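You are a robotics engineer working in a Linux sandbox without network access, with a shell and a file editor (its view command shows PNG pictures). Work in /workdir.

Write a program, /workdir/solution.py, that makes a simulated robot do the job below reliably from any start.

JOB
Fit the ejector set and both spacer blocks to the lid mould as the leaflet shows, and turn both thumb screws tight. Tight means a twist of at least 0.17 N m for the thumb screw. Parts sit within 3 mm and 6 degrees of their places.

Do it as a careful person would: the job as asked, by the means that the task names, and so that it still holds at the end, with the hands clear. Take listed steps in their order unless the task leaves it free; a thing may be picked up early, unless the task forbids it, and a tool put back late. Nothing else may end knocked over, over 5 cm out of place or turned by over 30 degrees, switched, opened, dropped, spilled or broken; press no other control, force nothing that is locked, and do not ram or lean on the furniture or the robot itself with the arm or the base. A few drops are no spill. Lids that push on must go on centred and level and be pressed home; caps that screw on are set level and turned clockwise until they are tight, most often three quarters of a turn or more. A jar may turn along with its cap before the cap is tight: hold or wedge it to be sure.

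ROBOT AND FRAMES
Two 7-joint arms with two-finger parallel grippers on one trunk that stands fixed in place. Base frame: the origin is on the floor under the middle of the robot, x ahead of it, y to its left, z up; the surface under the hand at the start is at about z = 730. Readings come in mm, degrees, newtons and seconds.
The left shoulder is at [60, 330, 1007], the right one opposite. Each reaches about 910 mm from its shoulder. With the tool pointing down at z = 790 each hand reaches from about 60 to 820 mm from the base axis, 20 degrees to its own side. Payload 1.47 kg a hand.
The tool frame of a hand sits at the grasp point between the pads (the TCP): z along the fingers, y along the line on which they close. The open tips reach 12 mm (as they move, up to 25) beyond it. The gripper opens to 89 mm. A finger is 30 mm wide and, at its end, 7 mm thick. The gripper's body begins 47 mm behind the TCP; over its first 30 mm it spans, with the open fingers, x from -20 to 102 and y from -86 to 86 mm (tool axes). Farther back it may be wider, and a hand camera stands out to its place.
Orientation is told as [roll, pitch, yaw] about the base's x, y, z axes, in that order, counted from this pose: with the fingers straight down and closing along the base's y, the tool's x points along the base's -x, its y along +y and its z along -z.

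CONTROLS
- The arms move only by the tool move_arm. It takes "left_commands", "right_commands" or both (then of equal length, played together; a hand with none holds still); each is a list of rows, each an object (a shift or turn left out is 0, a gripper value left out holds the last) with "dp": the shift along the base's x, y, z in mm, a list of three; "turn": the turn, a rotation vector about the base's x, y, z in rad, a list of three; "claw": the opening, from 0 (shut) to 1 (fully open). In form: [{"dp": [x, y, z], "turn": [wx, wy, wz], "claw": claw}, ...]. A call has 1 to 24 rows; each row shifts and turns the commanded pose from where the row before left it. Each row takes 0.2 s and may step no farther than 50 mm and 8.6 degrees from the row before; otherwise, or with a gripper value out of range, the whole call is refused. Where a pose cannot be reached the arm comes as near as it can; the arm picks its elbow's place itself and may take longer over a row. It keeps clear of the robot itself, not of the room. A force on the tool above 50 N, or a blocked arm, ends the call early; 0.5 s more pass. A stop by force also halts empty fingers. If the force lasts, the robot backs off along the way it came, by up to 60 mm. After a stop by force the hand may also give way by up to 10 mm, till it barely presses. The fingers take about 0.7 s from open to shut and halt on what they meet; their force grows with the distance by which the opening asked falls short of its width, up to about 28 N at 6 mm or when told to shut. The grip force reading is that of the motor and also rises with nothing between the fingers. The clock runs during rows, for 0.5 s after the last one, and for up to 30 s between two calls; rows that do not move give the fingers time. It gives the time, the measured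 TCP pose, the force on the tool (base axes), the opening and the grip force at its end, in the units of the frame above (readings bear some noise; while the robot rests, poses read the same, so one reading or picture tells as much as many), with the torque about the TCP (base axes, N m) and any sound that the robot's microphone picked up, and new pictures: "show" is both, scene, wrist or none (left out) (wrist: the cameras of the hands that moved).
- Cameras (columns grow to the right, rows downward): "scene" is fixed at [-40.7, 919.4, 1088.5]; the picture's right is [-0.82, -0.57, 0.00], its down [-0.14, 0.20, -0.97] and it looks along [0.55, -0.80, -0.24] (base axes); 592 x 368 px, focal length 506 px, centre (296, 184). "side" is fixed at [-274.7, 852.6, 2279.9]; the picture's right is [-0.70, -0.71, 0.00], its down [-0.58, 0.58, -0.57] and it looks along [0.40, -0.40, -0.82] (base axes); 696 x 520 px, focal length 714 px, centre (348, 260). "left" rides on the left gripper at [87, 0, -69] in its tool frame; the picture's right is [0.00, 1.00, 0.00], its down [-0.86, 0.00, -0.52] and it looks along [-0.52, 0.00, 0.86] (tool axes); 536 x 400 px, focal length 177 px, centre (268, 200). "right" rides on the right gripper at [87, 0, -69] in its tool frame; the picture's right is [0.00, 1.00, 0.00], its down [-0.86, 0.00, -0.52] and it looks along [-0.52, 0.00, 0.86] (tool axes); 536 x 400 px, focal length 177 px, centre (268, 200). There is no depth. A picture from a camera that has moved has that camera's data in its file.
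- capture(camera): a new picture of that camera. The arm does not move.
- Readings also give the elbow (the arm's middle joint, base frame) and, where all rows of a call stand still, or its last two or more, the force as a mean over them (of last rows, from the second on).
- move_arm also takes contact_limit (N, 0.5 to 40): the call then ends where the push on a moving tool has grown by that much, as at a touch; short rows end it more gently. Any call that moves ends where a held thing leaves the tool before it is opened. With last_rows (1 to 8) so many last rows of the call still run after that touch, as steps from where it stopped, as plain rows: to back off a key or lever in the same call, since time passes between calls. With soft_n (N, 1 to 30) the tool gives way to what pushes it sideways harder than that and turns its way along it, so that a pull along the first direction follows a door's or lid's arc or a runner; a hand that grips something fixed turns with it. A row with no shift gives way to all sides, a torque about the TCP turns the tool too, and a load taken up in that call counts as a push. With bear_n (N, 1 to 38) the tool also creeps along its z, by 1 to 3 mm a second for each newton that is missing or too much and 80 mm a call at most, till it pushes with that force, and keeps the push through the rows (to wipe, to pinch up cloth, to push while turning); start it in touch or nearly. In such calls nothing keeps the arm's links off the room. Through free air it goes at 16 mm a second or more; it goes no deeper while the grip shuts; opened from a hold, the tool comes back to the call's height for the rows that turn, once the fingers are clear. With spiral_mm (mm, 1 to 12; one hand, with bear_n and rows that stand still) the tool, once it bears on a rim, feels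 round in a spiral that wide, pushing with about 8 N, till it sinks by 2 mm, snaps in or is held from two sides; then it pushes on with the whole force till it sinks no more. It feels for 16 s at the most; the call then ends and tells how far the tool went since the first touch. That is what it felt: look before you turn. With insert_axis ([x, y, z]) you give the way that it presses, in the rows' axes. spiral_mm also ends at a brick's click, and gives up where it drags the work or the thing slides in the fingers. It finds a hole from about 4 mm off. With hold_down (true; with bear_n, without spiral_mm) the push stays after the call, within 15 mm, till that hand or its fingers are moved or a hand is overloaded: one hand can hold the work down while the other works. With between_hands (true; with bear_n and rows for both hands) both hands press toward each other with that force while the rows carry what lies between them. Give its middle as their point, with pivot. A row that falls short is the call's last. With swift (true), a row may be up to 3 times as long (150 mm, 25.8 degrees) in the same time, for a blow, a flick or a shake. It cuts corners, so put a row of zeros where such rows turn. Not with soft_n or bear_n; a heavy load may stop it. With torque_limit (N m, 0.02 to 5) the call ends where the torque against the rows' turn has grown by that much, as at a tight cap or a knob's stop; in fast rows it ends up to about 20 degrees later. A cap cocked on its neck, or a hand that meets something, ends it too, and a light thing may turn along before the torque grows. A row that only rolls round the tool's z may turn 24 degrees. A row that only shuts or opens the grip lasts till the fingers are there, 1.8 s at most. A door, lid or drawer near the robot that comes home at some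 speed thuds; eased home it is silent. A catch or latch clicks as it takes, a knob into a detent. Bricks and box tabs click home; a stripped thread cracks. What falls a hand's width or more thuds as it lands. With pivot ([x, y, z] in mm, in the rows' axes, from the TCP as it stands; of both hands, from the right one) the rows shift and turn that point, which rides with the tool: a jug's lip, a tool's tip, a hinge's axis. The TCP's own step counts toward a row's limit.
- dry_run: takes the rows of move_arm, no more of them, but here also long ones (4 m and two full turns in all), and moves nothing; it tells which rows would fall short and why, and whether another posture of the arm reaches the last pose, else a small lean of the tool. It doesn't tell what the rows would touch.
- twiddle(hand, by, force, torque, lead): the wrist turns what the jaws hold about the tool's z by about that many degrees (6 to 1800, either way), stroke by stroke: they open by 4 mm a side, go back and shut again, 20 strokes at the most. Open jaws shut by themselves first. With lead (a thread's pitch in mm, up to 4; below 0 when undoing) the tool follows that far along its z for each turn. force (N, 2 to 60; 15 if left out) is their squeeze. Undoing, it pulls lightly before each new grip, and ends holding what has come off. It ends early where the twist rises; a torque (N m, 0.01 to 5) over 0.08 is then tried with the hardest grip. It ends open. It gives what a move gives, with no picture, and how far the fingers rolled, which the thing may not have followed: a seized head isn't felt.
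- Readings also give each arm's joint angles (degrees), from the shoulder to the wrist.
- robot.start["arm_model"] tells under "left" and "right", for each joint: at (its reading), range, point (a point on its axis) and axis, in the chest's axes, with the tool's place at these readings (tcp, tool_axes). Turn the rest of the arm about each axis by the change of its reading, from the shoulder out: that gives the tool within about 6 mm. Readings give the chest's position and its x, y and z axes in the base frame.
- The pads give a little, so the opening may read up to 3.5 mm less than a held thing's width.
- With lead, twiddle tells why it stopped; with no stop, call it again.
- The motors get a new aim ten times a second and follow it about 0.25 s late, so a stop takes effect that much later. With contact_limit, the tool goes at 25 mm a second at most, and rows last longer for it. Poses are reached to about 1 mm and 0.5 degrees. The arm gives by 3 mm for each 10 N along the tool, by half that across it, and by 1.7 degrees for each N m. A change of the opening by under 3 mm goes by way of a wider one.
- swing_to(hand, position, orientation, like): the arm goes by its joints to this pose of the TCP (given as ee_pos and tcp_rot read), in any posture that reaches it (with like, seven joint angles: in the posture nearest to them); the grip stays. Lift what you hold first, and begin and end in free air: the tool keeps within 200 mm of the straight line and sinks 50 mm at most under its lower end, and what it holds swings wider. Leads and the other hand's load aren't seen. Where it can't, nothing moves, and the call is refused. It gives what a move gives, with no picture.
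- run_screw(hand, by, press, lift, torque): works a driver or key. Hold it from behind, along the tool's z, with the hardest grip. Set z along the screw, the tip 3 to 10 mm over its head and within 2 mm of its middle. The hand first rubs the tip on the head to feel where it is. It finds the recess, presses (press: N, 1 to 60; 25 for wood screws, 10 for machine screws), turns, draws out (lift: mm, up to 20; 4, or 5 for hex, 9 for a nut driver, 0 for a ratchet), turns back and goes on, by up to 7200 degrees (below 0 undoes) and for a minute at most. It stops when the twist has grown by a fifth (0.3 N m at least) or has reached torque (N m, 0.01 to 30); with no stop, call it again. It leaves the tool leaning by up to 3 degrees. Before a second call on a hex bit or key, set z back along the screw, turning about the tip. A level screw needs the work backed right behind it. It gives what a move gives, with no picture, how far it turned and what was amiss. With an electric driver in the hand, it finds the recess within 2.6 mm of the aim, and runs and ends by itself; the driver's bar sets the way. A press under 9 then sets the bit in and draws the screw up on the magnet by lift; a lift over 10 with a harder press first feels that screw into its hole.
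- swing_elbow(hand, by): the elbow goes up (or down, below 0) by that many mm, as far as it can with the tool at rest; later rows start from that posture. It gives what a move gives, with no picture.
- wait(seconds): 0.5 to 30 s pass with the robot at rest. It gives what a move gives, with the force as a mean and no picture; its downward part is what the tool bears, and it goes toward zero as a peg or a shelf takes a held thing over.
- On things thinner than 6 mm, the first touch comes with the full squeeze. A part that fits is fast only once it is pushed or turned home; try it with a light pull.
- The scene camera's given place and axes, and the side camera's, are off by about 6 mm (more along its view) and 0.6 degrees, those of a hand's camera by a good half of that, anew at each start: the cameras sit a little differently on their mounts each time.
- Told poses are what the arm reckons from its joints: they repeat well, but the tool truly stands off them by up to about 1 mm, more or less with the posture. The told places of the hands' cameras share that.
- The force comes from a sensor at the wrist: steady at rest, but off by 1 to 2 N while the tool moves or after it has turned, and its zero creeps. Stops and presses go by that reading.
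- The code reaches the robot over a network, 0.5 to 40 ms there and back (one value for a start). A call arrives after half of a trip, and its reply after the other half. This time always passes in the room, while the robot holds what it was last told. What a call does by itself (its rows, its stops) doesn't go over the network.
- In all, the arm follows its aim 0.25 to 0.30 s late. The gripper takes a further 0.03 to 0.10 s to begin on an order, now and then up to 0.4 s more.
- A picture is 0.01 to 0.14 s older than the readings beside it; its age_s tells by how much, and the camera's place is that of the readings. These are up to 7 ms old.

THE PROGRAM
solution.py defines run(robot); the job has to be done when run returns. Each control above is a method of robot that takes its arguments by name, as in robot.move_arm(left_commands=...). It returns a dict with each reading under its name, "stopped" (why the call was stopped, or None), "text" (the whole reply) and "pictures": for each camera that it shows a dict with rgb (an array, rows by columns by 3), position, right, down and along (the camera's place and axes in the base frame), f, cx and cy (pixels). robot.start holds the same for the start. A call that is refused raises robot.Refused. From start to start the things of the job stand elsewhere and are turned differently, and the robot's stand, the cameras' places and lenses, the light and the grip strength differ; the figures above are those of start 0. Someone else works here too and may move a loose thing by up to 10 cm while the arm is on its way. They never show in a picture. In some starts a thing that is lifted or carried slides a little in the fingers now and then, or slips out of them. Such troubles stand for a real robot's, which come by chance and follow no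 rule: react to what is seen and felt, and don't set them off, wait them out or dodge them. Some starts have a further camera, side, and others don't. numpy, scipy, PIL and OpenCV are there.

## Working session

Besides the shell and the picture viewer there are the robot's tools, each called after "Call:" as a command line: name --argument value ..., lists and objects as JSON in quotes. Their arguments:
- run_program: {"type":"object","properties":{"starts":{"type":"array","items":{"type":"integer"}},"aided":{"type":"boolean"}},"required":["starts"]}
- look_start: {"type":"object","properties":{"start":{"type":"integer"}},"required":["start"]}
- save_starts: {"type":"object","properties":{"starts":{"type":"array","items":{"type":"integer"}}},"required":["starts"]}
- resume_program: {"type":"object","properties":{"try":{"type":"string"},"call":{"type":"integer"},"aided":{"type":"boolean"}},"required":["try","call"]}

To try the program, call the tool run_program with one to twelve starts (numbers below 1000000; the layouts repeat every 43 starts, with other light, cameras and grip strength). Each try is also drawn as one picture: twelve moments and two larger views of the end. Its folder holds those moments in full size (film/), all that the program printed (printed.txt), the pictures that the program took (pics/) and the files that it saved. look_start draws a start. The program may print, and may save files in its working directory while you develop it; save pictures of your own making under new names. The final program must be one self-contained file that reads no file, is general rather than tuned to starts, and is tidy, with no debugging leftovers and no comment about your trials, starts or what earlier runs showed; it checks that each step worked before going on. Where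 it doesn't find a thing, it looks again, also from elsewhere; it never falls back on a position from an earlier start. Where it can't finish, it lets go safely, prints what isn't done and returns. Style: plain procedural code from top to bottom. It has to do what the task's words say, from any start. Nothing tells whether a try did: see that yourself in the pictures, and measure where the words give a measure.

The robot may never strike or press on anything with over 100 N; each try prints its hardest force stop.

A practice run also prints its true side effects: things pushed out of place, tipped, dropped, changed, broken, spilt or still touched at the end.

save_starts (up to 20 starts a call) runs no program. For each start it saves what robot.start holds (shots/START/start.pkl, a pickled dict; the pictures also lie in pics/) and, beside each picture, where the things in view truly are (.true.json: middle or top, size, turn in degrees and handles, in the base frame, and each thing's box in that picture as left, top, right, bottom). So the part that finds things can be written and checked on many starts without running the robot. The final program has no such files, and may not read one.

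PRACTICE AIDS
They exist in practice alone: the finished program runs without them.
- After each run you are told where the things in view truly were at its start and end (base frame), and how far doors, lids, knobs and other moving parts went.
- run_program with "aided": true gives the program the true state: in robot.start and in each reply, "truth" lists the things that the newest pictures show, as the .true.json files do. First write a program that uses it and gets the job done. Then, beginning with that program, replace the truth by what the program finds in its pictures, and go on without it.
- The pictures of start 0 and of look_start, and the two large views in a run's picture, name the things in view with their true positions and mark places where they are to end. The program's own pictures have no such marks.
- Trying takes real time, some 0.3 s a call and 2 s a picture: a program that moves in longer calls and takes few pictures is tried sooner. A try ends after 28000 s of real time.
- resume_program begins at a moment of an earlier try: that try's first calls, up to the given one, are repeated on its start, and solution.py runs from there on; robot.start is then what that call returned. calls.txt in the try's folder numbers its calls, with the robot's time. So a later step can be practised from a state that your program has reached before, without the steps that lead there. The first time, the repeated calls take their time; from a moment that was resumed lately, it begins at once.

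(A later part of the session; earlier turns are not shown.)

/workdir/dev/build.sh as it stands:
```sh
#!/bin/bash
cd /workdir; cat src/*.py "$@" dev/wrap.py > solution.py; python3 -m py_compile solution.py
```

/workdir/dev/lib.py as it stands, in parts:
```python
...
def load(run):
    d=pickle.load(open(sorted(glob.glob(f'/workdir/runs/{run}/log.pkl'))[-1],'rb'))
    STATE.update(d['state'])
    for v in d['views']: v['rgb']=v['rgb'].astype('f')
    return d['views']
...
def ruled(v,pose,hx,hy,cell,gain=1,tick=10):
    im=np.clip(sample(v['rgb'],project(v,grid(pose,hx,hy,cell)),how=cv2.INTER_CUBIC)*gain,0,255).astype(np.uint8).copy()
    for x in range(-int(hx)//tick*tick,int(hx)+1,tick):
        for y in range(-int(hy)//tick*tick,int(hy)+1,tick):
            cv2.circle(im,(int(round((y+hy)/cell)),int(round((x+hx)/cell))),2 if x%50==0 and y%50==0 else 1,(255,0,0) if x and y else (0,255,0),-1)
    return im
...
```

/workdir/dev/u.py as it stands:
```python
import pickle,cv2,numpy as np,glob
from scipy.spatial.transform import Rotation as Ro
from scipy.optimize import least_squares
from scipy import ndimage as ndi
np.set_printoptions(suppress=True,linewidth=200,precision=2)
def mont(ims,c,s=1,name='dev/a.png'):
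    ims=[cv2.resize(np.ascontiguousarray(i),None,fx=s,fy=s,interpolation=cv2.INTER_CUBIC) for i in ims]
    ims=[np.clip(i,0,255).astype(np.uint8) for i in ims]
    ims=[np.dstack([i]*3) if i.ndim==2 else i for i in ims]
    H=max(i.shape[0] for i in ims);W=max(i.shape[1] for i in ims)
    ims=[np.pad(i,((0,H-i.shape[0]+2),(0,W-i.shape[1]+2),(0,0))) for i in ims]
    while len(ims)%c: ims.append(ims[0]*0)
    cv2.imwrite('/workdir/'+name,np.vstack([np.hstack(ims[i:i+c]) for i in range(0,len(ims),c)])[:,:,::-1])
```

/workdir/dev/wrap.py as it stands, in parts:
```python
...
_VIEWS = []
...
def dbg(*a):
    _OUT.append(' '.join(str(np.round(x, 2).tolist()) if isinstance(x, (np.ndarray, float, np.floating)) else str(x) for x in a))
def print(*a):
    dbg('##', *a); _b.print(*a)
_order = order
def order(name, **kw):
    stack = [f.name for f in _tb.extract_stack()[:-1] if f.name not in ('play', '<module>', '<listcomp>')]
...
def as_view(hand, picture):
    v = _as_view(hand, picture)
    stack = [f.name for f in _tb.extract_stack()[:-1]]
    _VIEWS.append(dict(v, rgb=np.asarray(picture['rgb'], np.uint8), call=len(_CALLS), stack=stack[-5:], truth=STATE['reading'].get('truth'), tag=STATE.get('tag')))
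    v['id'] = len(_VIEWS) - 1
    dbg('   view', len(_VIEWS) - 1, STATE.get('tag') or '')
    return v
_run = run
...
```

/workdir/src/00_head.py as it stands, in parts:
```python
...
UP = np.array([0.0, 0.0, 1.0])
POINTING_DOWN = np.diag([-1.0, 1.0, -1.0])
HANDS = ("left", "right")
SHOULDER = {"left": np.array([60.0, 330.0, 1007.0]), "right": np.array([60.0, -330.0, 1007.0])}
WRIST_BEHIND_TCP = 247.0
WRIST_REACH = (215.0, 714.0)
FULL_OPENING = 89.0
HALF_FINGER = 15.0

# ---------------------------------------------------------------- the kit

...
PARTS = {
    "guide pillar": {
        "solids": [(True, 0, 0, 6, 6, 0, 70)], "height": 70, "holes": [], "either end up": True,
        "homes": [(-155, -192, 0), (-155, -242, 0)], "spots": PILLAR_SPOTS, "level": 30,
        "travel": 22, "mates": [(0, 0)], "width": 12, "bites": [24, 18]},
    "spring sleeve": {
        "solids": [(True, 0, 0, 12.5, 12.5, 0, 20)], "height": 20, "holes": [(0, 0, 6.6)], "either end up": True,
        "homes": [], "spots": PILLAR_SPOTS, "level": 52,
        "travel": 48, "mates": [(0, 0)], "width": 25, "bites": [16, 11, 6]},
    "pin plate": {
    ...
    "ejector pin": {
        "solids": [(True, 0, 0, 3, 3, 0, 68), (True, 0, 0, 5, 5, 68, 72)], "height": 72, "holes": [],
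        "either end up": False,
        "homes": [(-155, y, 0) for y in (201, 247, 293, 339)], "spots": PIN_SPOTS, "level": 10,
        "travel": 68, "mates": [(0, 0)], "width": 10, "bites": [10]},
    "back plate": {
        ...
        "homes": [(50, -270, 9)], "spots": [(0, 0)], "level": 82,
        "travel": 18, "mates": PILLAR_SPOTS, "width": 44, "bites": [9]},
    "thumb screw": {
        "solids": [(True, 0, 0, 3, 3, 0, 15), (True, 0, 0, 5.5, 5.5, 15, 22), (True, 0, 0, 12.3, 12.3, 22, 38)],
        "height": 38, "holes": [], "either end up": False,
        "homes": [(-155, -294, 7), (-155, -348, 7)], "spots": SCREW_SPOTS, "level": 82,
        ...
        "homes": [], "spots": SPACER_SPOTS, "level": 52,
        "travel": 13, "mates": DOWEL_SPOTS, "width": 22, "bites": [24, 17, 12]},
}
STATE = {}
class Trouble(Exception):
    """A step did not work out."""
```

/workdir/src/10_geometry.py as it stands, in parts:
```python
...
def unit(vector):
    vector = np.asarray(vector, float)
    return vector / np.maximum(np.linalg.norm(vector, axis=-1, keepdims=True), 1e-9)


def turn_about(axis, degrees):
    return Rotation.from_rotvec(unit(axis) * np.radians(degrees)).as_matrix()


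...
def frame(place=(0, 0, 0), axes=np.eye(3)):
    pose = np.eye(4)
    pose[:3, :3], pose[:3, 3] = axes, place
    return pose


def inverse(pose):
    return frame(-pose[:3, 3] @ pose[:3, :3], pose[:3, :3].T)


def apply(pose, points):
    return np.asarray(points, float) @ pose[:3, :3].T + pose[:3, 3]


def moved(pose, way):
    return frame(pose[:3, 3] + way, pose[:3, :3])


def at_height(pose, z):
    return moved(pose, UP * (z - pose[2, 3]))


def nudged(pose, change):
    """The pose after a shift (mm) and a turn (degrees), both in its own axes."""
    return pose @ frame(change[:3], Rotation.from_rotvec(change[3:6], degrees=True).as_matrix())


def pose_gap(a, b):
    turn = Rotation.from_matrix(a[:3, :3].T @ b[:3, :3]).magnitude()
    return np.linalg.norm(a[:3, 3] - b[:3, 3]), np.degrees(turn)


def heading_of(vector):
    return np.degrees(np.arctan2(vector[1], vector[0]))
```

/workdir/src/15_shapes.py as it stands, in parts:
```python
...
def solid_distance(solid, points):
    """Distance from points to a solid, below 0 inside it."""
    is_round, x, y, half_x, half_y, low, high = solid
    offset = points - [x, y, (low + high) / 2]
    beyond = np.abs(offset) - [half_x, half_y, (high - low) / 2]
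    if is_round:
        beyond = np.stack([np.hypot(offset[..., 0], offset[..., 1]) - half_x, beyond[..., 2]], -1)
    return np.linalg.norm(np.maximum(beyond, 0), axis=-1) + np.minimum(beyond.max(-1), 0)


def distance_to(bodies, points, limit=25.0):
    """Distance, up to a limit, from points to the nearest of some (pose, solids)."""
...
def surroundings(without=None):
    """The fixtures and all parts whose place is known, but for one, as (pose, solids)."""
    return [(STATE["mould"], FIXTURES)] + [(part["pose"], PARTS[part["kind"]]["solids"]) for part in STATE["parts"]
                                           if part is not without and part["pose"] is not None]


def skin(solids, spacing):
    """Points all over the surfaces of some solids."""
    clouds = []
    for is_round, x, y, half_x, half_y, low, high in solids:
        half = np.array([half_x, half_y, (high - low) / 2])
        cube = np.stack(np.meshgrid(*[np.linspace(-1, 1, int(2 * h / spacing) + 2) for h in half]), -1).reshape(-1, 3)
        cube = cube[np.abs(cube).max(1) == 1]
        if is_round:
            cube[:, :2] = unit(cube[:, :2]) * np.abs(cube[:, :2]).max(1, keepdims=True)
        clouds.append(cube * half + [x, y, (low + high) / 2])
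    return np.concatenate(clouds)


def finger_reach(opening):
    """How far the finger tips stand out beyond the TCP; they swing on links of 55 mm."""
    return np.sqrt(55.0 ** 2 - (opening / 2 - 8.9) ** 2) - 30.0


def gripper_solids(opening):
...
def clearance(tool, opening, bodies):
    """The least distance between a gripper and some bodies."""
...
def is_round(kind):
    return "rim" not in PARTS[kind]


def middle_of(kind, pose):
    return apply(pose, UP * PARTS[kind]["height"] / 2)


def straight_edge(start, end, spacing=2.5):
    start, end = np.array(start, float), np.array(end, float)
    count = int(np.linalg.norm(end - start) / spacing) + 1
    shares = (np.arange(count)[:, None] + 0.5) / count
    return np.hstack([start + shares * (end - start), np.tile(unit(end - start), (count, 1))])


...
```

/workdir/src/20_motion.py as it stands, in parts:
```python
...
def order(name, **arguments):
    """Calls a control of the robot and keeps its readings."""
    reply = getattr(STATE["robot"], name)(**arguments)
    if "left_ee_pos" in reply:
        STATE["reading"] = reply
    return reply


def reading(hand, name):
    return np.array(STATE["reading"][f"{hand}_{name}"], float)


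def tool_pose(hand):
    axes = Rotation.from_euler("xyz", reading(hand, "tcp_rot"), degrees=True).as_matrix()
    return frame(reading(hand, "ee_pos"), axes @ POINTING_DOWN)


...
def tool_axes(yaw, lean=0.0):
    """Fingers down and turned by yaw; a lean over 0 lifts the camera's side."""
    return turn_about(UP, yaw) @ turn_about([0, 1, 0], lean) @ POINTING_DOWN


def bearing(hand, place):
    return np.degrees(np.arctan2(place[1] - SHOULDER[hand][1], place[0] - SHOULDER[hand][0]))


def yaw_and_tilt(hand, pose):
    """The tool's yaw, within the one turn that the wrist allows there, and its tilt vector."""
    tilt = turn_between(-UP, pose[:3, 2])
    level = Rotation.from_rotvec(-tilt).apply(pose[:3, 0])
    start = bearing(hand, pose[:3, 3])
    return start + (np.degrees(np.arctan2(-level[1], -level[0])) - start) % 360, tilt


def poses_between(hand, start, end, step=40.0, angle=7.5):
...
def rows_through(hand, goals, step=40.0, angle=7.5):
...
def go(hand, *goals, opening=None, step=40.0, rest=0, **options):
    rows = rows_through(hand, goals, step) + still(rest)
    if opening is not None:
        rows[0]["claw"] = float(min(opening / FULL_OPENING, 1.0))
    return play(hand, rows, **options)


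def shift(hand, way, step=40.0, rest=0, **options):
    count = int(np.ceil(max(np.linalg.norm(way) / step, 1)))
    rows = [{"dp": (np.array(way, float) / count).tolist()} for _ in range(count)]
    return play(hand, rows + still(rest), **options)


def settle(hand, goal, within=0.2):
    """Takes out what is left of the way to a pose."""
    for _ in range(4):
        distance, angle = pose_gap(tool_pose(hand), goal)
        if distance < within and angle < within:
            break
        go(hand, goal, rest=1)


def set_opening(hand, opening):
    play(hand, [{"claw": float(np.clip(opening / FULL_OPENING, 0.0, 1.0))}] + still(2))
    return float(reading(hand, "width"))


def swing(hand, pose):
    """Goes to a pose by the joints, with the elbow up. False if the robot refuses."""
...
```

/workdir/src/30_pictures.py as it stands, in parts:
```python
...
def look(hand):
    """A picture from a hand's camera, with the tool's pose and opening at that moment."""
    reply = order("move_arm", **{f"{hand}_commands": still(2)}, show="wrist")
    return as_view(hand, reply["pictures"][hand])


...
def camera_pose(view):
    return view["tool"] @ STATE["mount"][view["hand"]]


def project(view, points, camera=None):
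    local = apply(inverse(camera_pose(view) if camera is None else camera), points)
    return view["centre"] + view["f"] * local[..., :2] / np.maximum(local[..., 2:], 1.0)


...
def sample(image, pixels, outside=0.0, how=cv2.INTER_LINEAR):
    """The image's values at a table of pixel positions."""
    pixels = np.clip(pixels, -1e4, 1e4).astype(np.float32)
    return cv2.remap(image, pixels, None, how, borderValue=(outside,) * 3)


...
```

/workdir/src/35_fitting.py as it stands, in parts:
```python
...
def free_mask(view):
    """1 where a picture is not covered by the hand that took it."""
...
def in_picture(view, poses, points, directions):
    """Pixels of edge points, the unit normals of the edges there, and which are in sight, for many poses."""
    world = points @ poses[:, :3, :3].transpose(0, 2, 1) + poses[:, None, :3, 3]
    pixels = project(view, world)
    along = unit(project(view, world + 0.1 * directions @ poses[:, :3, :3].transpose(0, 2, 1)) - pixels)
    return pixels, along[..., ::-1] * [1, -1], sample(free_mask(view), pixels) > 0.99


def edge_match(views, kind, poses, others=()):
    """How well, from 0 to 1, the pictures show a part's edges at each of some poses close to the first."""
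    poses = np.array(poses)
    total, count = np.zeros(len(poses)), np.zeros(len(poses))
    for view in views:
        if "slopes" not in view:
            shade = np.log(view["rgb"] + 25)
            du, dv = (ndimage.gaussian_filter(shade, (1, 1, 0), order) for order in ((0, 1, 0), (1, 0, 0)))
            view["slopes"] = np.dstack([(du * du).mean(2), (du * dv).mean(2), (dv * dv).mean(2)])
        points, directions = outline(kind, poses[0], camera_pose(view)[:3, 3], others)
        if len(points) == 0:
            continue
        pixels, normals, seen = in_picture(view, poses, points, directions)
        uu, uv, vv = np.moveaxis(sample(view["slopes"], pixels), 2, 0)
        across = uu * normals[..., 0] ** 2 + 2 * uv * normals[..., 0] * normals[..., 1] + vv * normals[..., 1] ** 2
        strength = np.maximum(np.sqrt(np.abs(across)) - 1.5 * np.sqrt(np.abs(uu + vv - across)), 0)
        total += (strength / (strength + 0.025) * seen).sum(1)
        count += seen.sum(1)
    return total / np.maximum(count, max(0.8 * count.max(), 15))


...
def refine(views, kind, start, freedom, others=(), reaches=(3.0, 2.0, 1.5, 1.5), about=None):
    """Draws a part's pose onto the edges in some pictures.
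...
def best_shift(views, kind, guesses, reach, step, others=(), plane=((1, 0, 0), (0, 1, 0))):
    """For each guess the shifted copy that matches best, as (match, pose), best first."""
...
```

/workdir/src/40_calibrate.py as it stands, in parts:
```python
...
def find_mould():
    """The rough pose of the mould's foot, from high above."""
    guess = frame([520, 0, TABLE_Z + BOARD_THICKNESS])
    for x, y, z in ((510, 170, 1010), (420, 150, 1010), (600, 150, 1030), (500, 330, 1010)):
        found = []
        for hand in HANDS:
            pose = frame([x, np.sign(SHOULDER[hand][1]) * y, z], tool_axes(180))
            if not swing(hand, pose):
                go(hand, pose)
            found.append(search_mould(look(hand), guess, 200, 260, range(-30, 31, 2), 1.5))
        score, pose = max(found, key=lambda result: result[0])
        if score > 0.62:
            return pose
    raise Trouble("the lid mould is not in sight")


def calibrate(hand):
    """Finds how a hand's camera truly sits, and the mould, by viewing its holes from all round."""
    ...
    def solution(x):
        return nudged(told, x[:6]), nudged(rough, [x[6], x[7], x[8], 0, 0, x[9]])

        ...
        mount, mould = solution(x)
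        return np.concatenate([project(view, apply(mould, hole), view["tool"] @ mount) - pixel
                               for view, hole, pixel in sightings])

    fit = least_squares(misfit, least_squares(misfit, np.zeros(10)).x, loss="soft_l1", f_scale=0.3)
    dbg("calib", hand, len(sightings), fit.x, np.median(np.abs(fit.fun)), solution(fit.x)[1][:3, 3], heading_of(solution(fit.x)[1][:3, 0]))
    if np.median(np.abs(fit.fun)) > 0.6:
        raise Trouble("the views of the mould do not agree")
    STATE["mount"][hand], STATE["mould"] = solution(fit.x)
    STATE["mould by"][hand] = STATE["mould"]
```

```bash
cd /workdir && python3 - <<'E'
import re
p='src/15_shapes.py';s=open(p).read()
i=s.index('def straight_edge')
s=s[:i]+'''def hidden(bodies, points, eye, margin):
    """Which points are out of an eye's sight behind some bodies, grown by a margin."""
    covered = np.zeros(len(points), bool)
    for pose, solids in bodies:
        start = apply(inverse(pose), points)
        way = apply(inverse(pose), eye) - start + 1e-7
        for round_solid, x, y, half_x, half_y, low, high in solids:
            offset = start - [x, y, (low + high) / 2]
            half = np.array([half_x, half_y, (high - low) / 2]) + margin
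            enter = ((-np.sign(way) * half - offset) / way).max(1)
            leave = ((np.sign(way) * half - offset) / way).min(1)
            if round_solid:
                scale = (way[:, :2] ** 2).sum(1)
                nearest = -(offset[:, :2] * way[:, :2]).sum(1) / scale
                chord = np.sqrt(np.maximum(nearest ** 2 - ((offset[:, :2] ** 2).sum(1) - half[0] ** 2) / scale, 0))
                enter, leave = np.maximum(enter, nearest - chord), np.minimum(leave, nearest + chord)
            covered |= np.maximum(enter, 0) < np.minimum(leave, 1)
    return covered


def straight_edge(start, end, spacing=2.5):
    start, end = np.array(start, float), np.array(end, float)
    count = int(np.linalg.norm(end - start) / spacing) + 1
    shares = (np.arange(count)[:, None] + 0.5) / count
    return np.hstack([start + shares * (end - start), np.tile((end - start) / count, (count, 1))])


def round_edge(x, y, z, radius, spacing=1.3):
    angles = np.linspace(0, 2 * np.pi, int(2 * np.pi * radius / spacing), endpoint=False)
    cos, sin = np.cos(angles), np.sin(angles)
    return np.stack([x + radius * cos, y + radius * sin, z + 0 * cos, -spacing * sin, spacing * cos, 0 * cos], 1)


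def outline(kind, pose, eye, others=()):
    """The middles and the courses of short pieces of a part's edges, as seen from an eye."""
    shape, local_eye = PARTS[kind], apply(inverse(pose), eye)
    edges = [round_edge(x, y, z, radius) for x, y, radius in shape["holes"] for z in (0, shape["height"])]
    if is_round(kind):
        edges += [round_edge(0, 0, z, radius) for radius, z in shape["rings"]]
        for _, _, _, radius, _, low, high in shape["solids"]:
            if np.hypot(*local_eye[:2]) > 1.1 * radius:
                for side in (1, -1):
                    angle = np.arctan2(local_eye[1], local_eye[0]) + side * np.arccos(radius / np.hypot(*local_eye[:2]))
                    x, y = radius * np.cos(angle), radius * np.sin(angle)
                    edges.append(straight_edge((x, y, low), (x, y, high)))
    else:
        for a, b in zip(shape["rim"], np.roll(shape["rim"], 1, 0)):
            edges += [straight_edge((*a, z), (*b, z), 4.0) for z in (0, shape["height"])]
            if shape["height"] > 20:
                edges.append(straight_edge((*a, 0), (*a, shape["height"]), 4.0))
    edges = np.concatenate(edges)
    edges = edges[~hidden([(frame(), shape["solids"])], edges[:, :3], local_eye, -0.25)]
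    edges = edges[~hidden(others, apply(pose, edges[:, :3]), eye, -1.5)]
    return edges[:, :3], edges[:, 3:]


'''
s=s.replace('''    is_round, x, y, half_x, half_y, low, high = solid''','''    round_solid, x, y, half_x, half_y, low, high = solid''').replace('''    if is_round:
        beyond''','''    if round_solid:
        beyond''').replace('''    for is_round, x, y''','''    for round_solid, x, y''').replace('''        if is_round:
            cube''','''        if round_solid:
            cube''')
open(p,'w').write(s)
p='src/35_fitting.py';s=open(p).read()
s=s.replace('''    """Pixels of edge points, the unit normals of the edges there, and which are in sight, for many poses."""''','''    """Pixels of pieces of edge, their unit normals, and how well they are in sight, for many poses."""''')
s=s.replace('''    along = unit(project(view, world + 0.1 * directions @ poses[:, :3, :3].transpose(0, 2, 1)) - pixels)
    return pixels, along[..., ::-1] * [1, -1], sample(free_mask(view), pixels) > 0.99''','''    along = project(view, world + directions @ poses[:, :3, :3].transpose(0, 2, 1)) - pixels
    seen = (sample(free_mask(view), pixels) > 0.99) * np.minimum(np.linalg.norm(along, axis=2) / 1.5, 1)
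    return pixels, unit(along)[..., ::-1] * [1, -1], seen''')
s=s.replace("max(0.8 * count.max(), 15)","max(0.8 * count.max(), 10)")
open(p,'w').write(s.rstrip()+'\n\n\n')
p='src/00_head.py';s=open(p).read()
s=s.replace('''"solids": [(True, 0, 0, 6, 6, 0, 70)], "height"''','''"solids": [(True, 0, 0, 6, 6, 3, 67), (True, 0, 0, 4.5, 4.5, 0, 70)], "rings": [(4.5, 0), (4.5, 70)],
        "height"''')
s=s.replace('''12.5, 12.5, 0, 20)], "height"''','''12.5, 12.5, 0, 20)], "rings": [(12.5, 0), (12.5, 20)],
        "height"''')
s=s.replace('''68, 72)], "height": 72, "holes": [],
       ''','''68, 72)], "rings": [(2.5, 0), (5, 68), (5, 72)],
        "height": 72, "holes": [],''')
s=s.replace('''        "height": 38,''','''        "rings": [(2.5, 0), (5.5, 15), (12.3, 22), (12.3, 38)], "height": 38,''')
open(p,'w').write(s)
E
cat > dev/t.py <<'E'
exec(open('/workdir/dev/lib.py').read())
V=load('007_start21')
for i,v in enumerate(V):
    if v['tag']: print(i,v['tag'],v['hand'],end='; ')
def crop(i,pt,r=45,g=1.6):
    v=V[i];c=project(v,apply(STATE['mould by'][v['hand']],pt)).astype(int)
    im=v['rgb'][max(c[1]-r,0):c[1]+r,max(c[0]-r,0):c[0]+r];return cv2.resize(255*(im/255)**(1/g),(450,450),interpolation=cv2.INTER_CUBIC)
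def plane(i,pt,hx,hz,cell=.1,g=1.5):
    v=V[i];p=apply(STATE['mould by'][v['hand']],pt);d=camera_pose(v)[:3,3]-p;d[2]=0;d=unit(d)
    return ruled(v,frame(p,np.array([-UP,np.cross(d,-UP),d]).T),hz,hx,cell,g,5)
T={}
for i,v in enumerate(V): T.setdefault(v['tag'],[]).append(i)
mont([crop(T['pins'][3],[-155,247,50]),crop(T['rack'][2],[-155,-294,35]),crop(T['pillar free'][0],[0,-78,90]),ruled(V[7],STATE['mould by']['right']@frame([0,0,52]),85,125,.38,1.3)],4)
E
python3 dev/t.py
```

```text
18 pinplate left; 19 pinplate left; 20 pinplate left; 21 pins left; 22 pins left; 23 pins left; 24 pins left; 25 backplate right; 26 backplate right; 27 spacer right; 28 spacer right; 29 rack right; 30 rack right; 31 rack right; 32 pillar pre right; 33 pillar held right; 34 pillar up right; 35 pillar over right; 36 pillar over right; 37 pillar in right; 38 pillar free right; 39 pillar free right; 
```

View /workdir/dev/a.png

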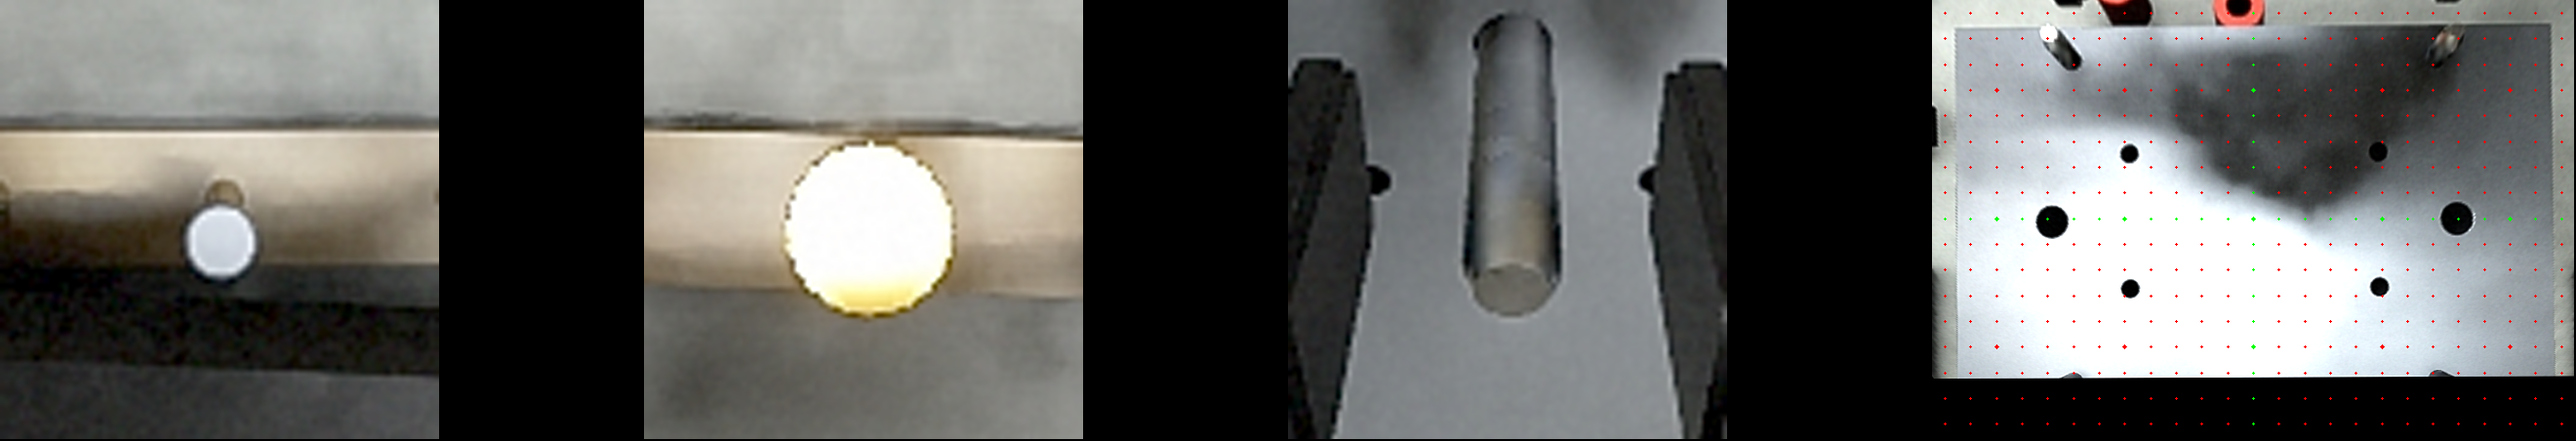

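```bash
cd /workdir && python3 - <<'E'
p='src/20_motion.py';s=open(p).read()
s=s.replace('''def tool_pose(hand):
    axes = Rotation.from_euler("xyz", reading(hand, "tcp_rot"), degrees=True).as_matrix()
    return frame(reading(hand, "ee_pos"), axes @ POINTING_DOWN)''','''def tool_pose(hand):
    """The pose read, less the small offset by which this arm disagrees with the other."""
    axes = Rotation.from_euler("xyz", reading(hand, "tcp_rot"), degrees=True).as_matrix()
    return STATE["offset"][hand] @ frame(reading(hand, "ee_pos"), axes @ POINTING_DOWN)''')
i=s.index('def settle');j=s.index('def set_opening')
s=s[:i]+s[j:]
open(p,'w').write(s)
p='src/40_calibrate.py';s=open(p).read()
s=s.replace('''    for x, y, z in ((510, 170, 1010), (420, 150, 1010), (600, 150, 1030), (500, 330, 1010)):
        found = []
''','''    found = []
    for x, y, z in ((510, 170, 1010), (420, 150, 1010), (600, 150, 1030), (500, 330, 1010)):
''').replace('''        if score > 0.62:
            return pose
    raise Trouble("the lid mould is not in sight")''','''        if score > 0.75:
            break
    if score < 0.55:
        raise Trouble("the lid mould is not in sight")
    return pose''')
s=s.replace('''    STATE["mount"][hand], STATE["mould"] = solution(fit.x)
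    STATE["mould by"][hand] = STATE["mould"]
''','''    STATE["mount"][hand], mould = solution(fit.x)
    return mould
''')
open(p,'w').write(s)
E
cat > src/50_planning.py <<'E'
# ---------------------------------------------------------------- planning

def reach_cost(hand, pose):
    """How awkward a tool pose is for an arm; infinite where it cannot be had."""
    distance = np.linalg.norm(apply(pose, [0, 0, -WRIST_BEHIND_TCP]) - SHOULDER[hand])
    if not WRIST_REACH[0] < distance < WRIST_REACH[1]:
        return np.inf
    twist = abs(yaw_and_tilt(hand, pose)[0] - bearing(hand, pose[:3, 3]) - 180)
    if twist > 155:
        return np.inf
    across = -pose[1, 3] * np.sign(SHOULDER[hand][1])
    return max(distance - 660, 0) / 15 + max(270 - distance, 0) / 20 + (twist / 110) ** 4 + max(across + 100, 0) / 150


def cheapest(choices, extra_cost):
    """The (cost, choice) that is least once a further cost, slow to work out, is added."""
    best = (np.inf, None)
    for cost, choice in sorted(choices, key=lambda pair: pair[0]):
        if cost >= best[0] - 0.01:
            break
        cost += extra_cost(choice)
        if cost < best[0]:
            best = (cost, choice)
    return best


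def tightness(gap):
    return np.inf if gap < 0.9 else max(6 / gap - 1, 0)


def symmetries(kind):
    return [frame(axes=turn_about(UP, yaw)) for yaw in range(0, 360, 15 if is_round(kind) else 180)]


def grips(kind, lying):
    """Ways to hold a part, as (cost, the tool's pose in the part's frame)."""
    shape = PARTS[kind]
    yaw = 0 if is_round(kind) else 90
    leans = (60, 75, 90, -30, 45) if lying else (0, 15, 30, -15, -25, 45)
    ways = []
    for lean_rank, lean in enumerate(leans):
        axes = tool_axes(yaw, lean)
        for bite_rank, bite in enumerate(shape["bites"]):
            for along in shape.get("off middle", [0]):
                place = [0, along, shape["height"] - bite / 2] - axes[:, 2] * (finger_reach(shape["width"]) - bite / 2)
                for aside in (0, 7, -7):
                    cost = 1.5 * lean_rank + 1.5 * bite_rank + abs(along) / 15 + abs(aside) / 4
                    ways.append((cost, frame(place + axes[:, 0] * aside, axes)))
    return ways


def plan_pick(hand, part, grip, refused):
    """The cost, tool pose and opening of the best way to take a part with a given grip."""
    kind, width = part["kind"], PARTS[part["kind"]]["width"]
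    others, itself = surroundings(part), [(part["pose"], PARTS[kind]["solids"])]
    if clearance(part["pose"] @ grip, width + 10, itself) < 4:
        return np.inf, None
    choices = []
    for turn in symmetries(kind):
        tool = part["pose"] @ turn @ grip
        if tool[2, 2] < -0.45 and abs(tool[2, 1]) < (0.2 if is_round(kind) else 0.6) and not is_refused(hand, tool, refused):
            cost = max(reach_cost(hand, tool), reach_cost(hand, moved(tool, 50 * UP)))
            choices += [(cost + extra, (tool, width + room)) for extra, room in ((0, 24), (0.7, 14), (2, 8))]
    return cheapest(choices, lambda c: tightness(min(clearance(c[0], c[1], others), clearance(c[0], width, others))))


def plan_place(hand, part, grip, home, refused):
    """The cost, the part's pose and the height of letting go of the best way to fit a part held so."""
    shape, others = PARTS[part["kind"]], surroundings(part)
    choices = []
    for turn in symmetries(part["kind"]):
        tool = home @ turn @ grip
        if not is_refused(hand, tool, refused):
            cost = max(reach_cost(hand, tool), reach_cost(hand, moved(tool, (shape["travel"] + 8) * UP)))
            choices += [(cost + early / 4, (home @ turn, early)) for early in shape.get("let go at", [0])]

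    def room(choice):
        tool = moved(choice[0] @ grip, choice[1] * UP)
        return tightness(min(clearance(tool, shape["width"] + extra, others) for extra in (0, RELEASE_ROOM)))

    return cheapest(choices, room)


def is_refused(hand, tool, refused):
    return any(hand == other and max(pose_gap(tool, pose)) < 10 for other, pose in refused)


def within_reach(hand, goals):
    """Asks the robot whether an arm gets to the last of some poses by way of the others."""
    rows = rows_through(hand, goals, 300.0, 60.0)
    text = order("dry_run", **{f"{hand}_commands": rows})["text"]
    return "fall short" not in text


def plan_move(part, home):
    """The hand, grip and poses by which a part gets from where it is to its home."""
    refused = []
    for _ in range(12):
        plans = {}

        def work_out(index):
            hand, grip = ways[index][1]
            pick_cost, pick = plan_pick(hand, part, grip, refused)
            if pick is None:
                return np.inf
            place_cost, place = plan_place(hand, part, grip, home, refused)
            if place is not None:
                plans[index] = {"hand": hand, "pick": pick[0], "opening": pick[1], "grip": grip,
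                                "home": place[0], "early": place[1]}
            return pick_cost + place_cost

        ways = [(cost, (hand, grip)) for cost, grip in grips(part["kind"], part["pose"][2, 2] < 0.7) for hand in HANDS]
        cost, index = cheapest([(way[0], index) for index, way in enumerate(ways)], work_out)
        if index is None:
            break
        plan = plans[index]
        hand, place = plan["hand"], plan["home"] @ plan["grip"]
        dbg("plan", part["kind"], hand, cost, "grip", plan["grip"][:3, 3], "pick", *yaw_and_tilt(hand, plan["pick"]), plan["opening"], "place", *yaw_and_tilt(hand, place), plan["early"], len(plans))
        if not within_reach(hand, [moved(plan["pick"], 80 * UP), plan["pick"]]):
            refused.append((hand, plan["pick"]))
        elif not within_reach(hand, [moved(plan["pick"], 80 * UP), moved(place, PARTS[part["kind"]]["travel"] * UP), place]):
            refused.append((hand, place))
        else:
            return plan
    raise Trouble(f"there is no way to take the {part['kind']} to its place")


E
cat > src/55_travel.py <<'E'
# ---------------------------------------------------------------- getting about

def way_is_clear(hand, start, end, opening):
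    held = STATE["held"][hand]
    others = surroundings(held)
    for pose in poses_between(hand, start, end, 25.0, 15.0):
        if clearance(pose, opening, others) < 11:
            return False
        if held is not None:
            points = apply(pose @ held["in hand"], skin(PARTS[held["kind"]]["solids"], 8.0))
            if distance_to(others, points, 14.0).min() < 13:
                return False
    return True


def travel(hand, goal, opening=None):
    """Goes up as far as needed, across, and down to a pose above everything near it."""
    start = tool_pose(hand)
    width = round(float(reading(hand, "width"))) if opening is None else opening
    level = min(start[2, 3], goal[2, 3])
    while True:
        first, last = at_height(start, max(level, start[2, 3])), at_height(goal, max(level, goal[2, 3]))
        if level > 1040 or way_is_clear(hand, first, last, width):
            break
        level += 12
    stopped = go(hand, first) if first[2, 3] > start[2, 3] + 1 else None
    stopped = stopped or go(hand, last, opening=opening)
    if not stopped and max(pose_gap(tool_pose(hand), last)) > 8:
        swing(hand, last)
    if not stopped and last[2, 3] > goal[2, 3] + 1:
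        stopped = go(hand, goal)
    if stopped:
        raise Trouble(f"the {hand} arm was stopped on its way: {stopped}")


def park(hand):
    """Takes a hand up and out to its own side, unless it is there."""
    pose = frame([340, np.sign(SHOULDER[hand][1]) * 470, 1000], tool_axes(180))
    start = tool_pose(hand)
    if pose_gap(start, pose)[0] > 20:
        go(hand, at_height(start, max(start[2, 3], 915)), pose)


def other_hand(hand):
    return HANDS[1 - HANDS.index(hand)]


E
cat > src/70_handling.py <<'E'
# ---------------------------------------------------------------- picking up

def held_pose(hand):
    return tool_pose(hand) @ STATE["held"][hand]["in hand"]


def above_part(part, tool, opening):
    """The tool's pose, raised until the fingers are well over a part."""
    top = apply(part["pose"], skin(PARTS[part["kind"]]["solids"], 500.0))[:, 2].max()
    lowest = apply(tool, skin(gripper_solids(opening), 500.0))[:, 2].min()
    return moved(tool, UP * (top + 16 - lowest))


def pick_up(part, plan):
    """Takes hold of a part and lifts it. False if it is not where the plan has it."""
    hand, kind = plan["hand"], part["kind"]
    planned = part["pose"]
    park(other_hand(hand))
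    travel(hand, above_part(part, plan["pick"], plan["opening"]), plan["opening"])
    STATE["tag"] = "hover " + kind  # dbg
    view = look(hand)
    if not confirm(part, [view], 8.0):
        return False
    way = middle_of(kind, part["pose"]) - middle_of(kind, planned)
    grasp = moved(plan["pick"], way) if is_round(kind) else part["pose"] @ inverse(planned) @ plan["pick"]
    go(hand, at_height(grasp, tool_pose(hand)[2, 3] - 8))
    if go(hand, grasp, step=5.0, contact_limit=6):
        raise Trouble(f"the fingers met something beside the {kind}")
    STATE["tag"] = "around " + kind  # dbg
    look(hand)  # dbg
    width = set_opening(hand, 0)
    if not -3.5 < width - PARTS[kind]["width"] < 2.5:
        set_opening(hand, plan["opening"])
        raise Trouble(f"the fingers did not close on the {kind}")
    in_hand = inverse(tool_pose(hand)) @ grasp @ inverse(plan["grip"])
    part["in hand"] = moved(inverse(plan["grip"]), (in_hand[:3, 3] - inverse(plan["grip"])[:3, 3]) * [1, 0, 1])
    STATE["held"][hand] = part
    STATE["tag"] = "gripped " + kind  # dbg
    look(hand)
    if shift(hand, 30 * UP, step=8.0):
        raise Trouble(f"the {kind} did not come up")
    return True


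def check_hold(hand):
    """Looks how the held part now sits in the fingers."""
    part = STATE["held"][hand]
    STATE["tag"] = "held " + part["kind"]  # dbg
    view = look(hand)
    about = view["tool"] @ frame([0, 0, 15])
    pose = refine([view], part["kind"], held_pose(hand), np.array([0.4, 0.2, 0.2, 0.5, 1.0, 0.3]), about=about)
    dbg("hold", edge_match([view], part["kind"], [held_pose(hand), pose]), (inverse(view["tool"]) @ pose)[:3, 3] - part["in hand"][:3, 3], Rotation.from_matrix((inverse(view["tool"]) @ pose @ inverse(part["in hand"]))[:3, :3]).as_rotvec(degrees=True))
    mark(view, part["kind"], held_pose(hand), pose)  # dbg
    part["in hand"] = inverse(view["tool"]) @ pose


# ---------------------------------------------------------------- putting in place

def nudge(hand, pose, gain=0.7, **options):
    """Shifts the held part to a pose's height and most of the way sideways; the joints stick a little."""
    way = (pose[:3, 3] - held_pose(hand)[:3, 3]) * [gain, gain, 1]
    return shift(hand, way, **options)


def line_up(hand, pose):
    kind = STATE["held"][hand]["kind"]
    go(hand, moved(pose, 2 * UP) @ inverse(STATE["held"][hand]["in hand"]))
    for _ in range(3):
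        nudge(hand, pose)
        if np.linalg.norm(misalignment(kind, held_pose(hand), pose)[:2]) < 0.35:
            break


def misalignment(kind, pose, wanted):
    """How far a part is beside a pose, in x and y of that pose, and how far its turn shifts its mates."""
    relative = inverse(wanted) @ pose
    return np.array([relative[0, 3], relative[1, 3], relative[1, 0] * PARTS[kind]["mates"][0][1]])


def mate_gap(difference):
    return np.hypot(np.abs(difference[..., 0]) + np.abs(difference[..., 2]), difference[..., 1])


def engage(hand, entry):
    """Lowers the held part until it is well into its counterpart, feeling round where it is not."""
    kind = STATE["held"][hand]["kind"]
    arm = PARTS[kind]["mates"][0][1]
    guesses = np.random.default_rng(0).standard_t(3, (1500, 3)) * [0.6, 0.6, 0.4 * bool(arm)]
    weights, aim = np.ones(len(guesses)), np.zeros(3)
    for _ in range(16):
        pose = nudged(entry, [aim[0], aim[1], 0, 0, 0, np.degrees(aim[2] / max(arm, 1))])
        line_up(hand, moved(pose, 2.5 * UP))
        for limit in (3, 6):
            stopped = shift(hand, UP * (entry[2, 3] - 6 - held_pose(hand)[2, 3]), step=1.2, contact_limit=limit)
            depth = entry[2, 3] - held_pose(hand)[2, 3]
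            dbg("engage", aim, misalignment(kind, held_pose(hand), entry), "depth", depth, bool(stopped))
            if not stopped or depth > 4.5:
                return
            if depth < 0.7:
                break
        weights *= np.where(mate_gap(guesses - misalignment(kind, held_pose(hand), entry)) < 1.0, 0.1, 1.0)
        aim = guesses[((mate_gap(guesses[:400, None] - guesses) < 1.0) @ weights).argmax()]
        shift(hand, 3 * UP)
    raise Trouble(f"the {kind} does not go on")


def push_home(hand, goal):
    """Takes the held part down to a pose, giving way sideways. Returns how far it stays above."""
    for limit in (6, 10, 14, 18):
        stopped = nudge(hand, moved(goal, -1.5 * UP), 1.0, step=4.0, contact_limit=limit)
        left = held_pose(hand)[2, 3] - goal[2, 3]
        dbg("push", left, misalignment(STATE["held"][hand]["kind"], held_pose(hand), goal), bool(stopped))
        if not stopped or left < 1.0:
            break
    return left


def let_go(hand):
    part = STATE["held"][hand]
    part["pose"] = held_pose(hand)
    set_opening(hand, PARTS[part["kind"]]["width"] + RELEASE_ROOM)
    STATE["held"][hand] = None


def fitted(kind):
    return [part for part in STATE["parts"] if part["kind"] == kind and part["spot"] is not None]


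def home_of(kind, spot):
    return STATE["mould"] @ frame([*spot, PARTS[kind]["level"]])


def entry_of(kind, home):
    """The pose at which a part first meets its counterpart, as that was last seen."""
    entry = moved(home, PARTS[kind]["travel"] * UP)
    mates = apply(entry, [[x, y, 0] for x, y in PARTS[kind]["mates"]])
    if kind in ("spring sleeve", "pin plate", "back plate"):
        seen = np.array([apply(pillar["pose"], [0, 0, 70]) for pillar in fitted("guide pillar")])
    elif kind in ("ejector pin", "thumb screw"):
        plate = fitted("pin plate" if kind == "ejector pin" else "back plate")[0]
        seen = apply(plate["pose"], [[x, y, 10] for x, y in PARTS[kind]["spots"]])
    else:
        return entry
    seen = seen[np.linalg.norm(mates[:, None] - seen, axis=2).argmin(1)]
    turn = heading_of(seen[0] - seen[-1]) - heading_of(mates[0] - mates[-1])
    dbg("entry", seen - mates)
    return frame(entry[:3, 3] + (seen - mates).mean(0) * [1, 1, 0], turn_about(UP, turn) @ entry[:3, :3])


def tighten(hand):
    for _ in range(3):
        reply = order("twiddle", hand=hand, by=1800, force=20, torque=0.25, lead=1.0)
        if "twist" in reply["text"]:
            break


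def put_in_place(part, plan):
    hand, kind = plan["hand"], part["kind"]
    entry = entry_of(kind, plan["home"])
    travel(hand, moved(entry, 14 * UP) @ inverse(part["in hand"]))
    check_hold(hand)
    engage(hand, entry)
    push_home(hand, moved(plan["home"], plan["early"] * UP))
    STATE["tag"] = "in " + kind  # dbg
    look(hand)  # dbg
    if kind == "thumb screw":
        tighten(hand)
    let_go(hand)
    part["pose"] = plan["home"]
    go(hand, at_height(tool_pose(hand), max(STATE["mould"][2, 3] + 150, tool_pose(hand)[2, 3] + 35)), step=15.0)
    set_opening(hand, 70)
    STATE["tag"] = "after " + kind  # dbg
    view = look(hand)
    confirm(part, [view], 2.0)
    if kind in ("spring sleeve", "pin plate"):
        for pillar in fitted("guide pillar"):
            if np.linalg.norm(pillar["pose"][:2, 3] - part["pose"][:2, 3]) < 100:
                confirm(pillar, [view], 1.0)


def fit(kind, spot):
    home = home_of(kind, spot)
    part = min((p for p in STATE["parts"] if p["kind"] == kind and p["spot"] is None),
               key=lambda p: np.linalg.norm(p["pose"][:3, 3] - home[:3, 3]))
    dbg("=====", kind, spot)
    plan = plan_move(part, home)
    if not pick_up(part, plan):
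        raise Trouble("moved")
    put_in_place(part, plan)
    part["spot"] = spot


E
cat > src/60_finding.py <<'E'
# ---------------------------------------------------------------- finding the parts

def confirm(part, views, reach):
    """Refits a part near where it is thought to be. False if the pictures do not show it there."""
    kind, others = part["kind"], surroundings(part)
    if kind in ("guide pillar", "ejector pin"):
        pose = refine(views, kind, part["pose"], np.array([0.4, 0.4, 0.2, 1.5, 1.5, 0.01]), others,
                      (5.0, 3.0, 2.0, 1.5), part["pose"] @ frame(11 * UP))
    else:
        pose = best_shift(views, kind, [part["pose"]], reach, 1.0, others)[0][1]
        pose = refine(views, kind, pose, np.array([3, 3, 0.3, 0.2, 0.2, 0.01 if is_round(kind) else 3]), others)
    match = edge_match(views, kind, [pose], others)[0]
    dbg("confirm", kind, match, pose[:3, 3] - part["pose"][:3, 3], "top", apply(pose, UP * PARTS[kind]["height"]) - apply(part["pose"], UP * PARTS[kind]["height"]), "turn", pose_gap(pose, part["pose"])[1])
    mark(views[-1], kind, part["pose"], pose, others)  # dbg
    if match > 0.2:
        part["pose"] = pose
    return match > 0.2


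E
cat > src/90_run.py <<'E'
# ---------------------------------------------------------------- the job

def get_ready(robot):
    """Finds the mould and calibrates both hands' cameras on it."""
    STATE.clear()
    STATE.update({"robot": robot, "reading": robot.start, "mount": {}, "parts": [],
                  "offset": dict.fromkeys(HANDS, frame()), "held": dict.fromkeys(HANDS)})
    for hand in HANDS:
        picture = robot.start["pictures"][hand]
        camera = frame(picture["position"], np.array([picture["right"], picture["down"], picture["along"]]).T)
        STATE["mount"][hand] = inverse(tool_pose(hand)) @ camera
    STATE["mould"] = find_mould()
    park("right")
    STATE["mould"] = calibrate("left")
    park("left")
    STATE["offset"]["right"] = STATE["mould"] @ inverse(calibrate("right"))


E
cat > dev/x2.py <<'E'
def from_truth(robot):
    T=robot.start['truth']
    if isinstance(T,dict): T=T['things']
    m=[t for t in T if t['name']=='lid mould'][0]
    d=STATE['mould'][:3,3]-np.array([*m['centre'][:2],742])
    for kind,shape in PARTS.items():
        for h in shape['homes']: STATE['parts'].append({'kind':kind,'pose':STATE['mould']@frame(h),'spot':None})
        if not shape['homes']:
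            for t in T:
                if t['name']==kind: STATE['parts'].append({'kind':kind,'pose':frame(d+[*t['centre'][:2],t['foot_top_z'][0]],turn_about(UP,t['yaw']+90)),'spot':None})
def run(robot):
    get_ready(robot)
    from_truth(robot)
    for h in HANDS[::-1]:
        sg=np.sign(SHOULDER[h][1])
        for x,y in((-130,110),(-130,360),(0,360),(0,130)):
            go(h,STATE['mould']@frame([x,sg*y,190],tool_axes(180)));STATE['tag']='survey';look(h)
        park(h)
    for kind,shape in PARTS.items():
        for spot in shape['spots']: fit(kind,spot)
    for h in HANDS: park(h)
E
python3 - <<'E'
p='/workdir/src/00_head.py';s=open(p).read()
s=s.replace("HALF_FINGER = 15.0\n","HALF_FINGER = 15.0\nRELEASE_ROOM = 9.0\n")
s=s.replace('"width": 25, "bites": [16, 11, 6]}','"width": 25, "bites": [16, 11], "let go at": [0, 6, 12, 20]}')
s=s.replace('"width": 10, "bites": [10]}','"width": 10, "bites": [10], "let go at": [14, 18, 24]}')
s=s.replace('"width": 44, "bites": [9]}','"width": 44, "bites": [8.5]}')
s=s.replace('"bites": [24, 17, 12]}','"bites": [24, 17, 12], "off middle": [0, 20, -20, 40, -40]}')
open(p,'w').write(s)
p='/workdir/dev/wrap.py';s=open(p).read()
s=s.replace("_order = order\n","""def mark(view, kind, before, after, others=()):
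    _VIEWS[view['id']].setdefault('marks', []).append((kind, before, after, others))
_order = order
""")
s=s.replace("""    dbg('   view', len(_VIEWS) - 1, STATE.get('tag') or '')
""","""    tag = STATE.pop('tag', None) or ''
    tr = STATE['reading'].get('truth') or []
    tr = tr['things'] if isinstance(tr, dict) else tr
    tr = sorted([t for t in tr if t['name'] in tag], key=lambda t: np.linalg.norm(np.array(t['centre']) - v['tool'][:3, 3]))[:1]
    dbg('   view', len(_VIEWS) - 1, tag, *[(t['centre'], t['yaw'], t['tilt']) for t in tr])
""")
open(p,'w').write(s)
E
dev/build.sh dev/x2.py
```

```text
(no output)
```

Call:
run_program --starts '[38]' --aided true

```text
start 38: the program ran to its end; ended at 390 s after 286 calls; force stops 0; side effects: none; picture: runs/008_start38/film.png
truly, at the start (base frame, mm): pin plate middle [548.0, 275.0, 756.0], turned -90.0 degrees; back plate middle [548.0, -265.0, 756.0], turned -90.0 degrees; guide pillar middle [343.0, -187.0, 777.0], turned -90.0 degrees; spring sleeve middle [338.0, -108.0, 752.0], turned -152.0 degrees; spacer block middle [438.0, 275.0, 766.0], turned -92.0 degrees; guide pillar middle [343.0, -237.0, 777.0], turned -90.0 degrees; spring sleeve middle [319.0, 130.0, 752.0], turned -76.0 degrees; spacer block middle [383.0, -157.0, 766.0], turned -87.0 degrees; ejector pin middle [343.0, 344.0, 778.0], turned -90.0 degrees; ejector pin middle [343.0, 298.0, 778.0], turned -90.0 degrees; ejector pin middle [343.0, 252.0, 778.0], turned -90.0 degrees; ejector pin middle [343.0, 206.0, 778.0], turned -90.0 degrees; thumb screw middle [343.0, -289.0, 768.0], turned -90.0 degrees; thumb screw middle [343.0, -343.0, 768.0], turned -90.0 degrees; lid mould middle [498.0, 5.0, 774.0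], turned -90.0 degrees; mould kit board middle [458.0, 5.0, 748.0], turned -90.0 degrees
truly, at the end (base frame, mm): pin plate middle [498.0, 5.0, 819.0], turned -90.0 degrees; back plate middle [548.0, -265.0, 756.0], turned -90.0 degrees; guide pillar middle [498.0, 83.0, 807.0], turned -60.0 degrees; spring sleeve middle [498.0, -73.0, 804.0], turned -120.0 degrees; spacer block middle [438.0, 275.0, 766.0], turned -92.0 degrees; guide pillar middle [498.0, -73.0, 807.0], turned -75.0 degrees; spring sleeve middle [497.0, 83.0, 804.0], turned -89.0 degrees; spacer block middle [383.0, -157.0, 766.0], turned -87.0 degrees; ejector pin middle [472.0, 53.0, 788.0], turned -119.0 degrees; ejector pin middle [472.0, -42.0, 788.0], turned -135.0 degrees; ejector pin middle [524.0, 53.0, 788.0], turned -123.0 degrees; ejector pin middle [524.0, -43.0, 788.0], turned -104.0 degrees; thumb screw middle [343.0, -289.0, 768.0], turned -90.0 degrees; thumb screw middle [343.0, -343.0, 768.0], turned -90.0 degrees; lid mould middle [498.0, 5.0, 774.0], turned -90.0 degrees; mould kit board middle [458.0, 5.0, 748.0], turned -90.0 degrees
Traceback (most recent call last):
  File "solution.py", line 1130, in run
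    _run(robot)
    ~~~~^^^^^^^
  File "solution.py", line 1084, in run
    for spot in shape['spots']: fit(kind,spot)
                                ~~~^^^^^^^^^^^
  File "solution.py", line 1040, in fit
    plan = plan_move(part, home)
  File "solution.py", line 786, in plan_move
    raise Trouble(f"there is no way to take the {part['kind']} to its place")
<run_path>.Trouble: there is no way to take the back plate to its place
```

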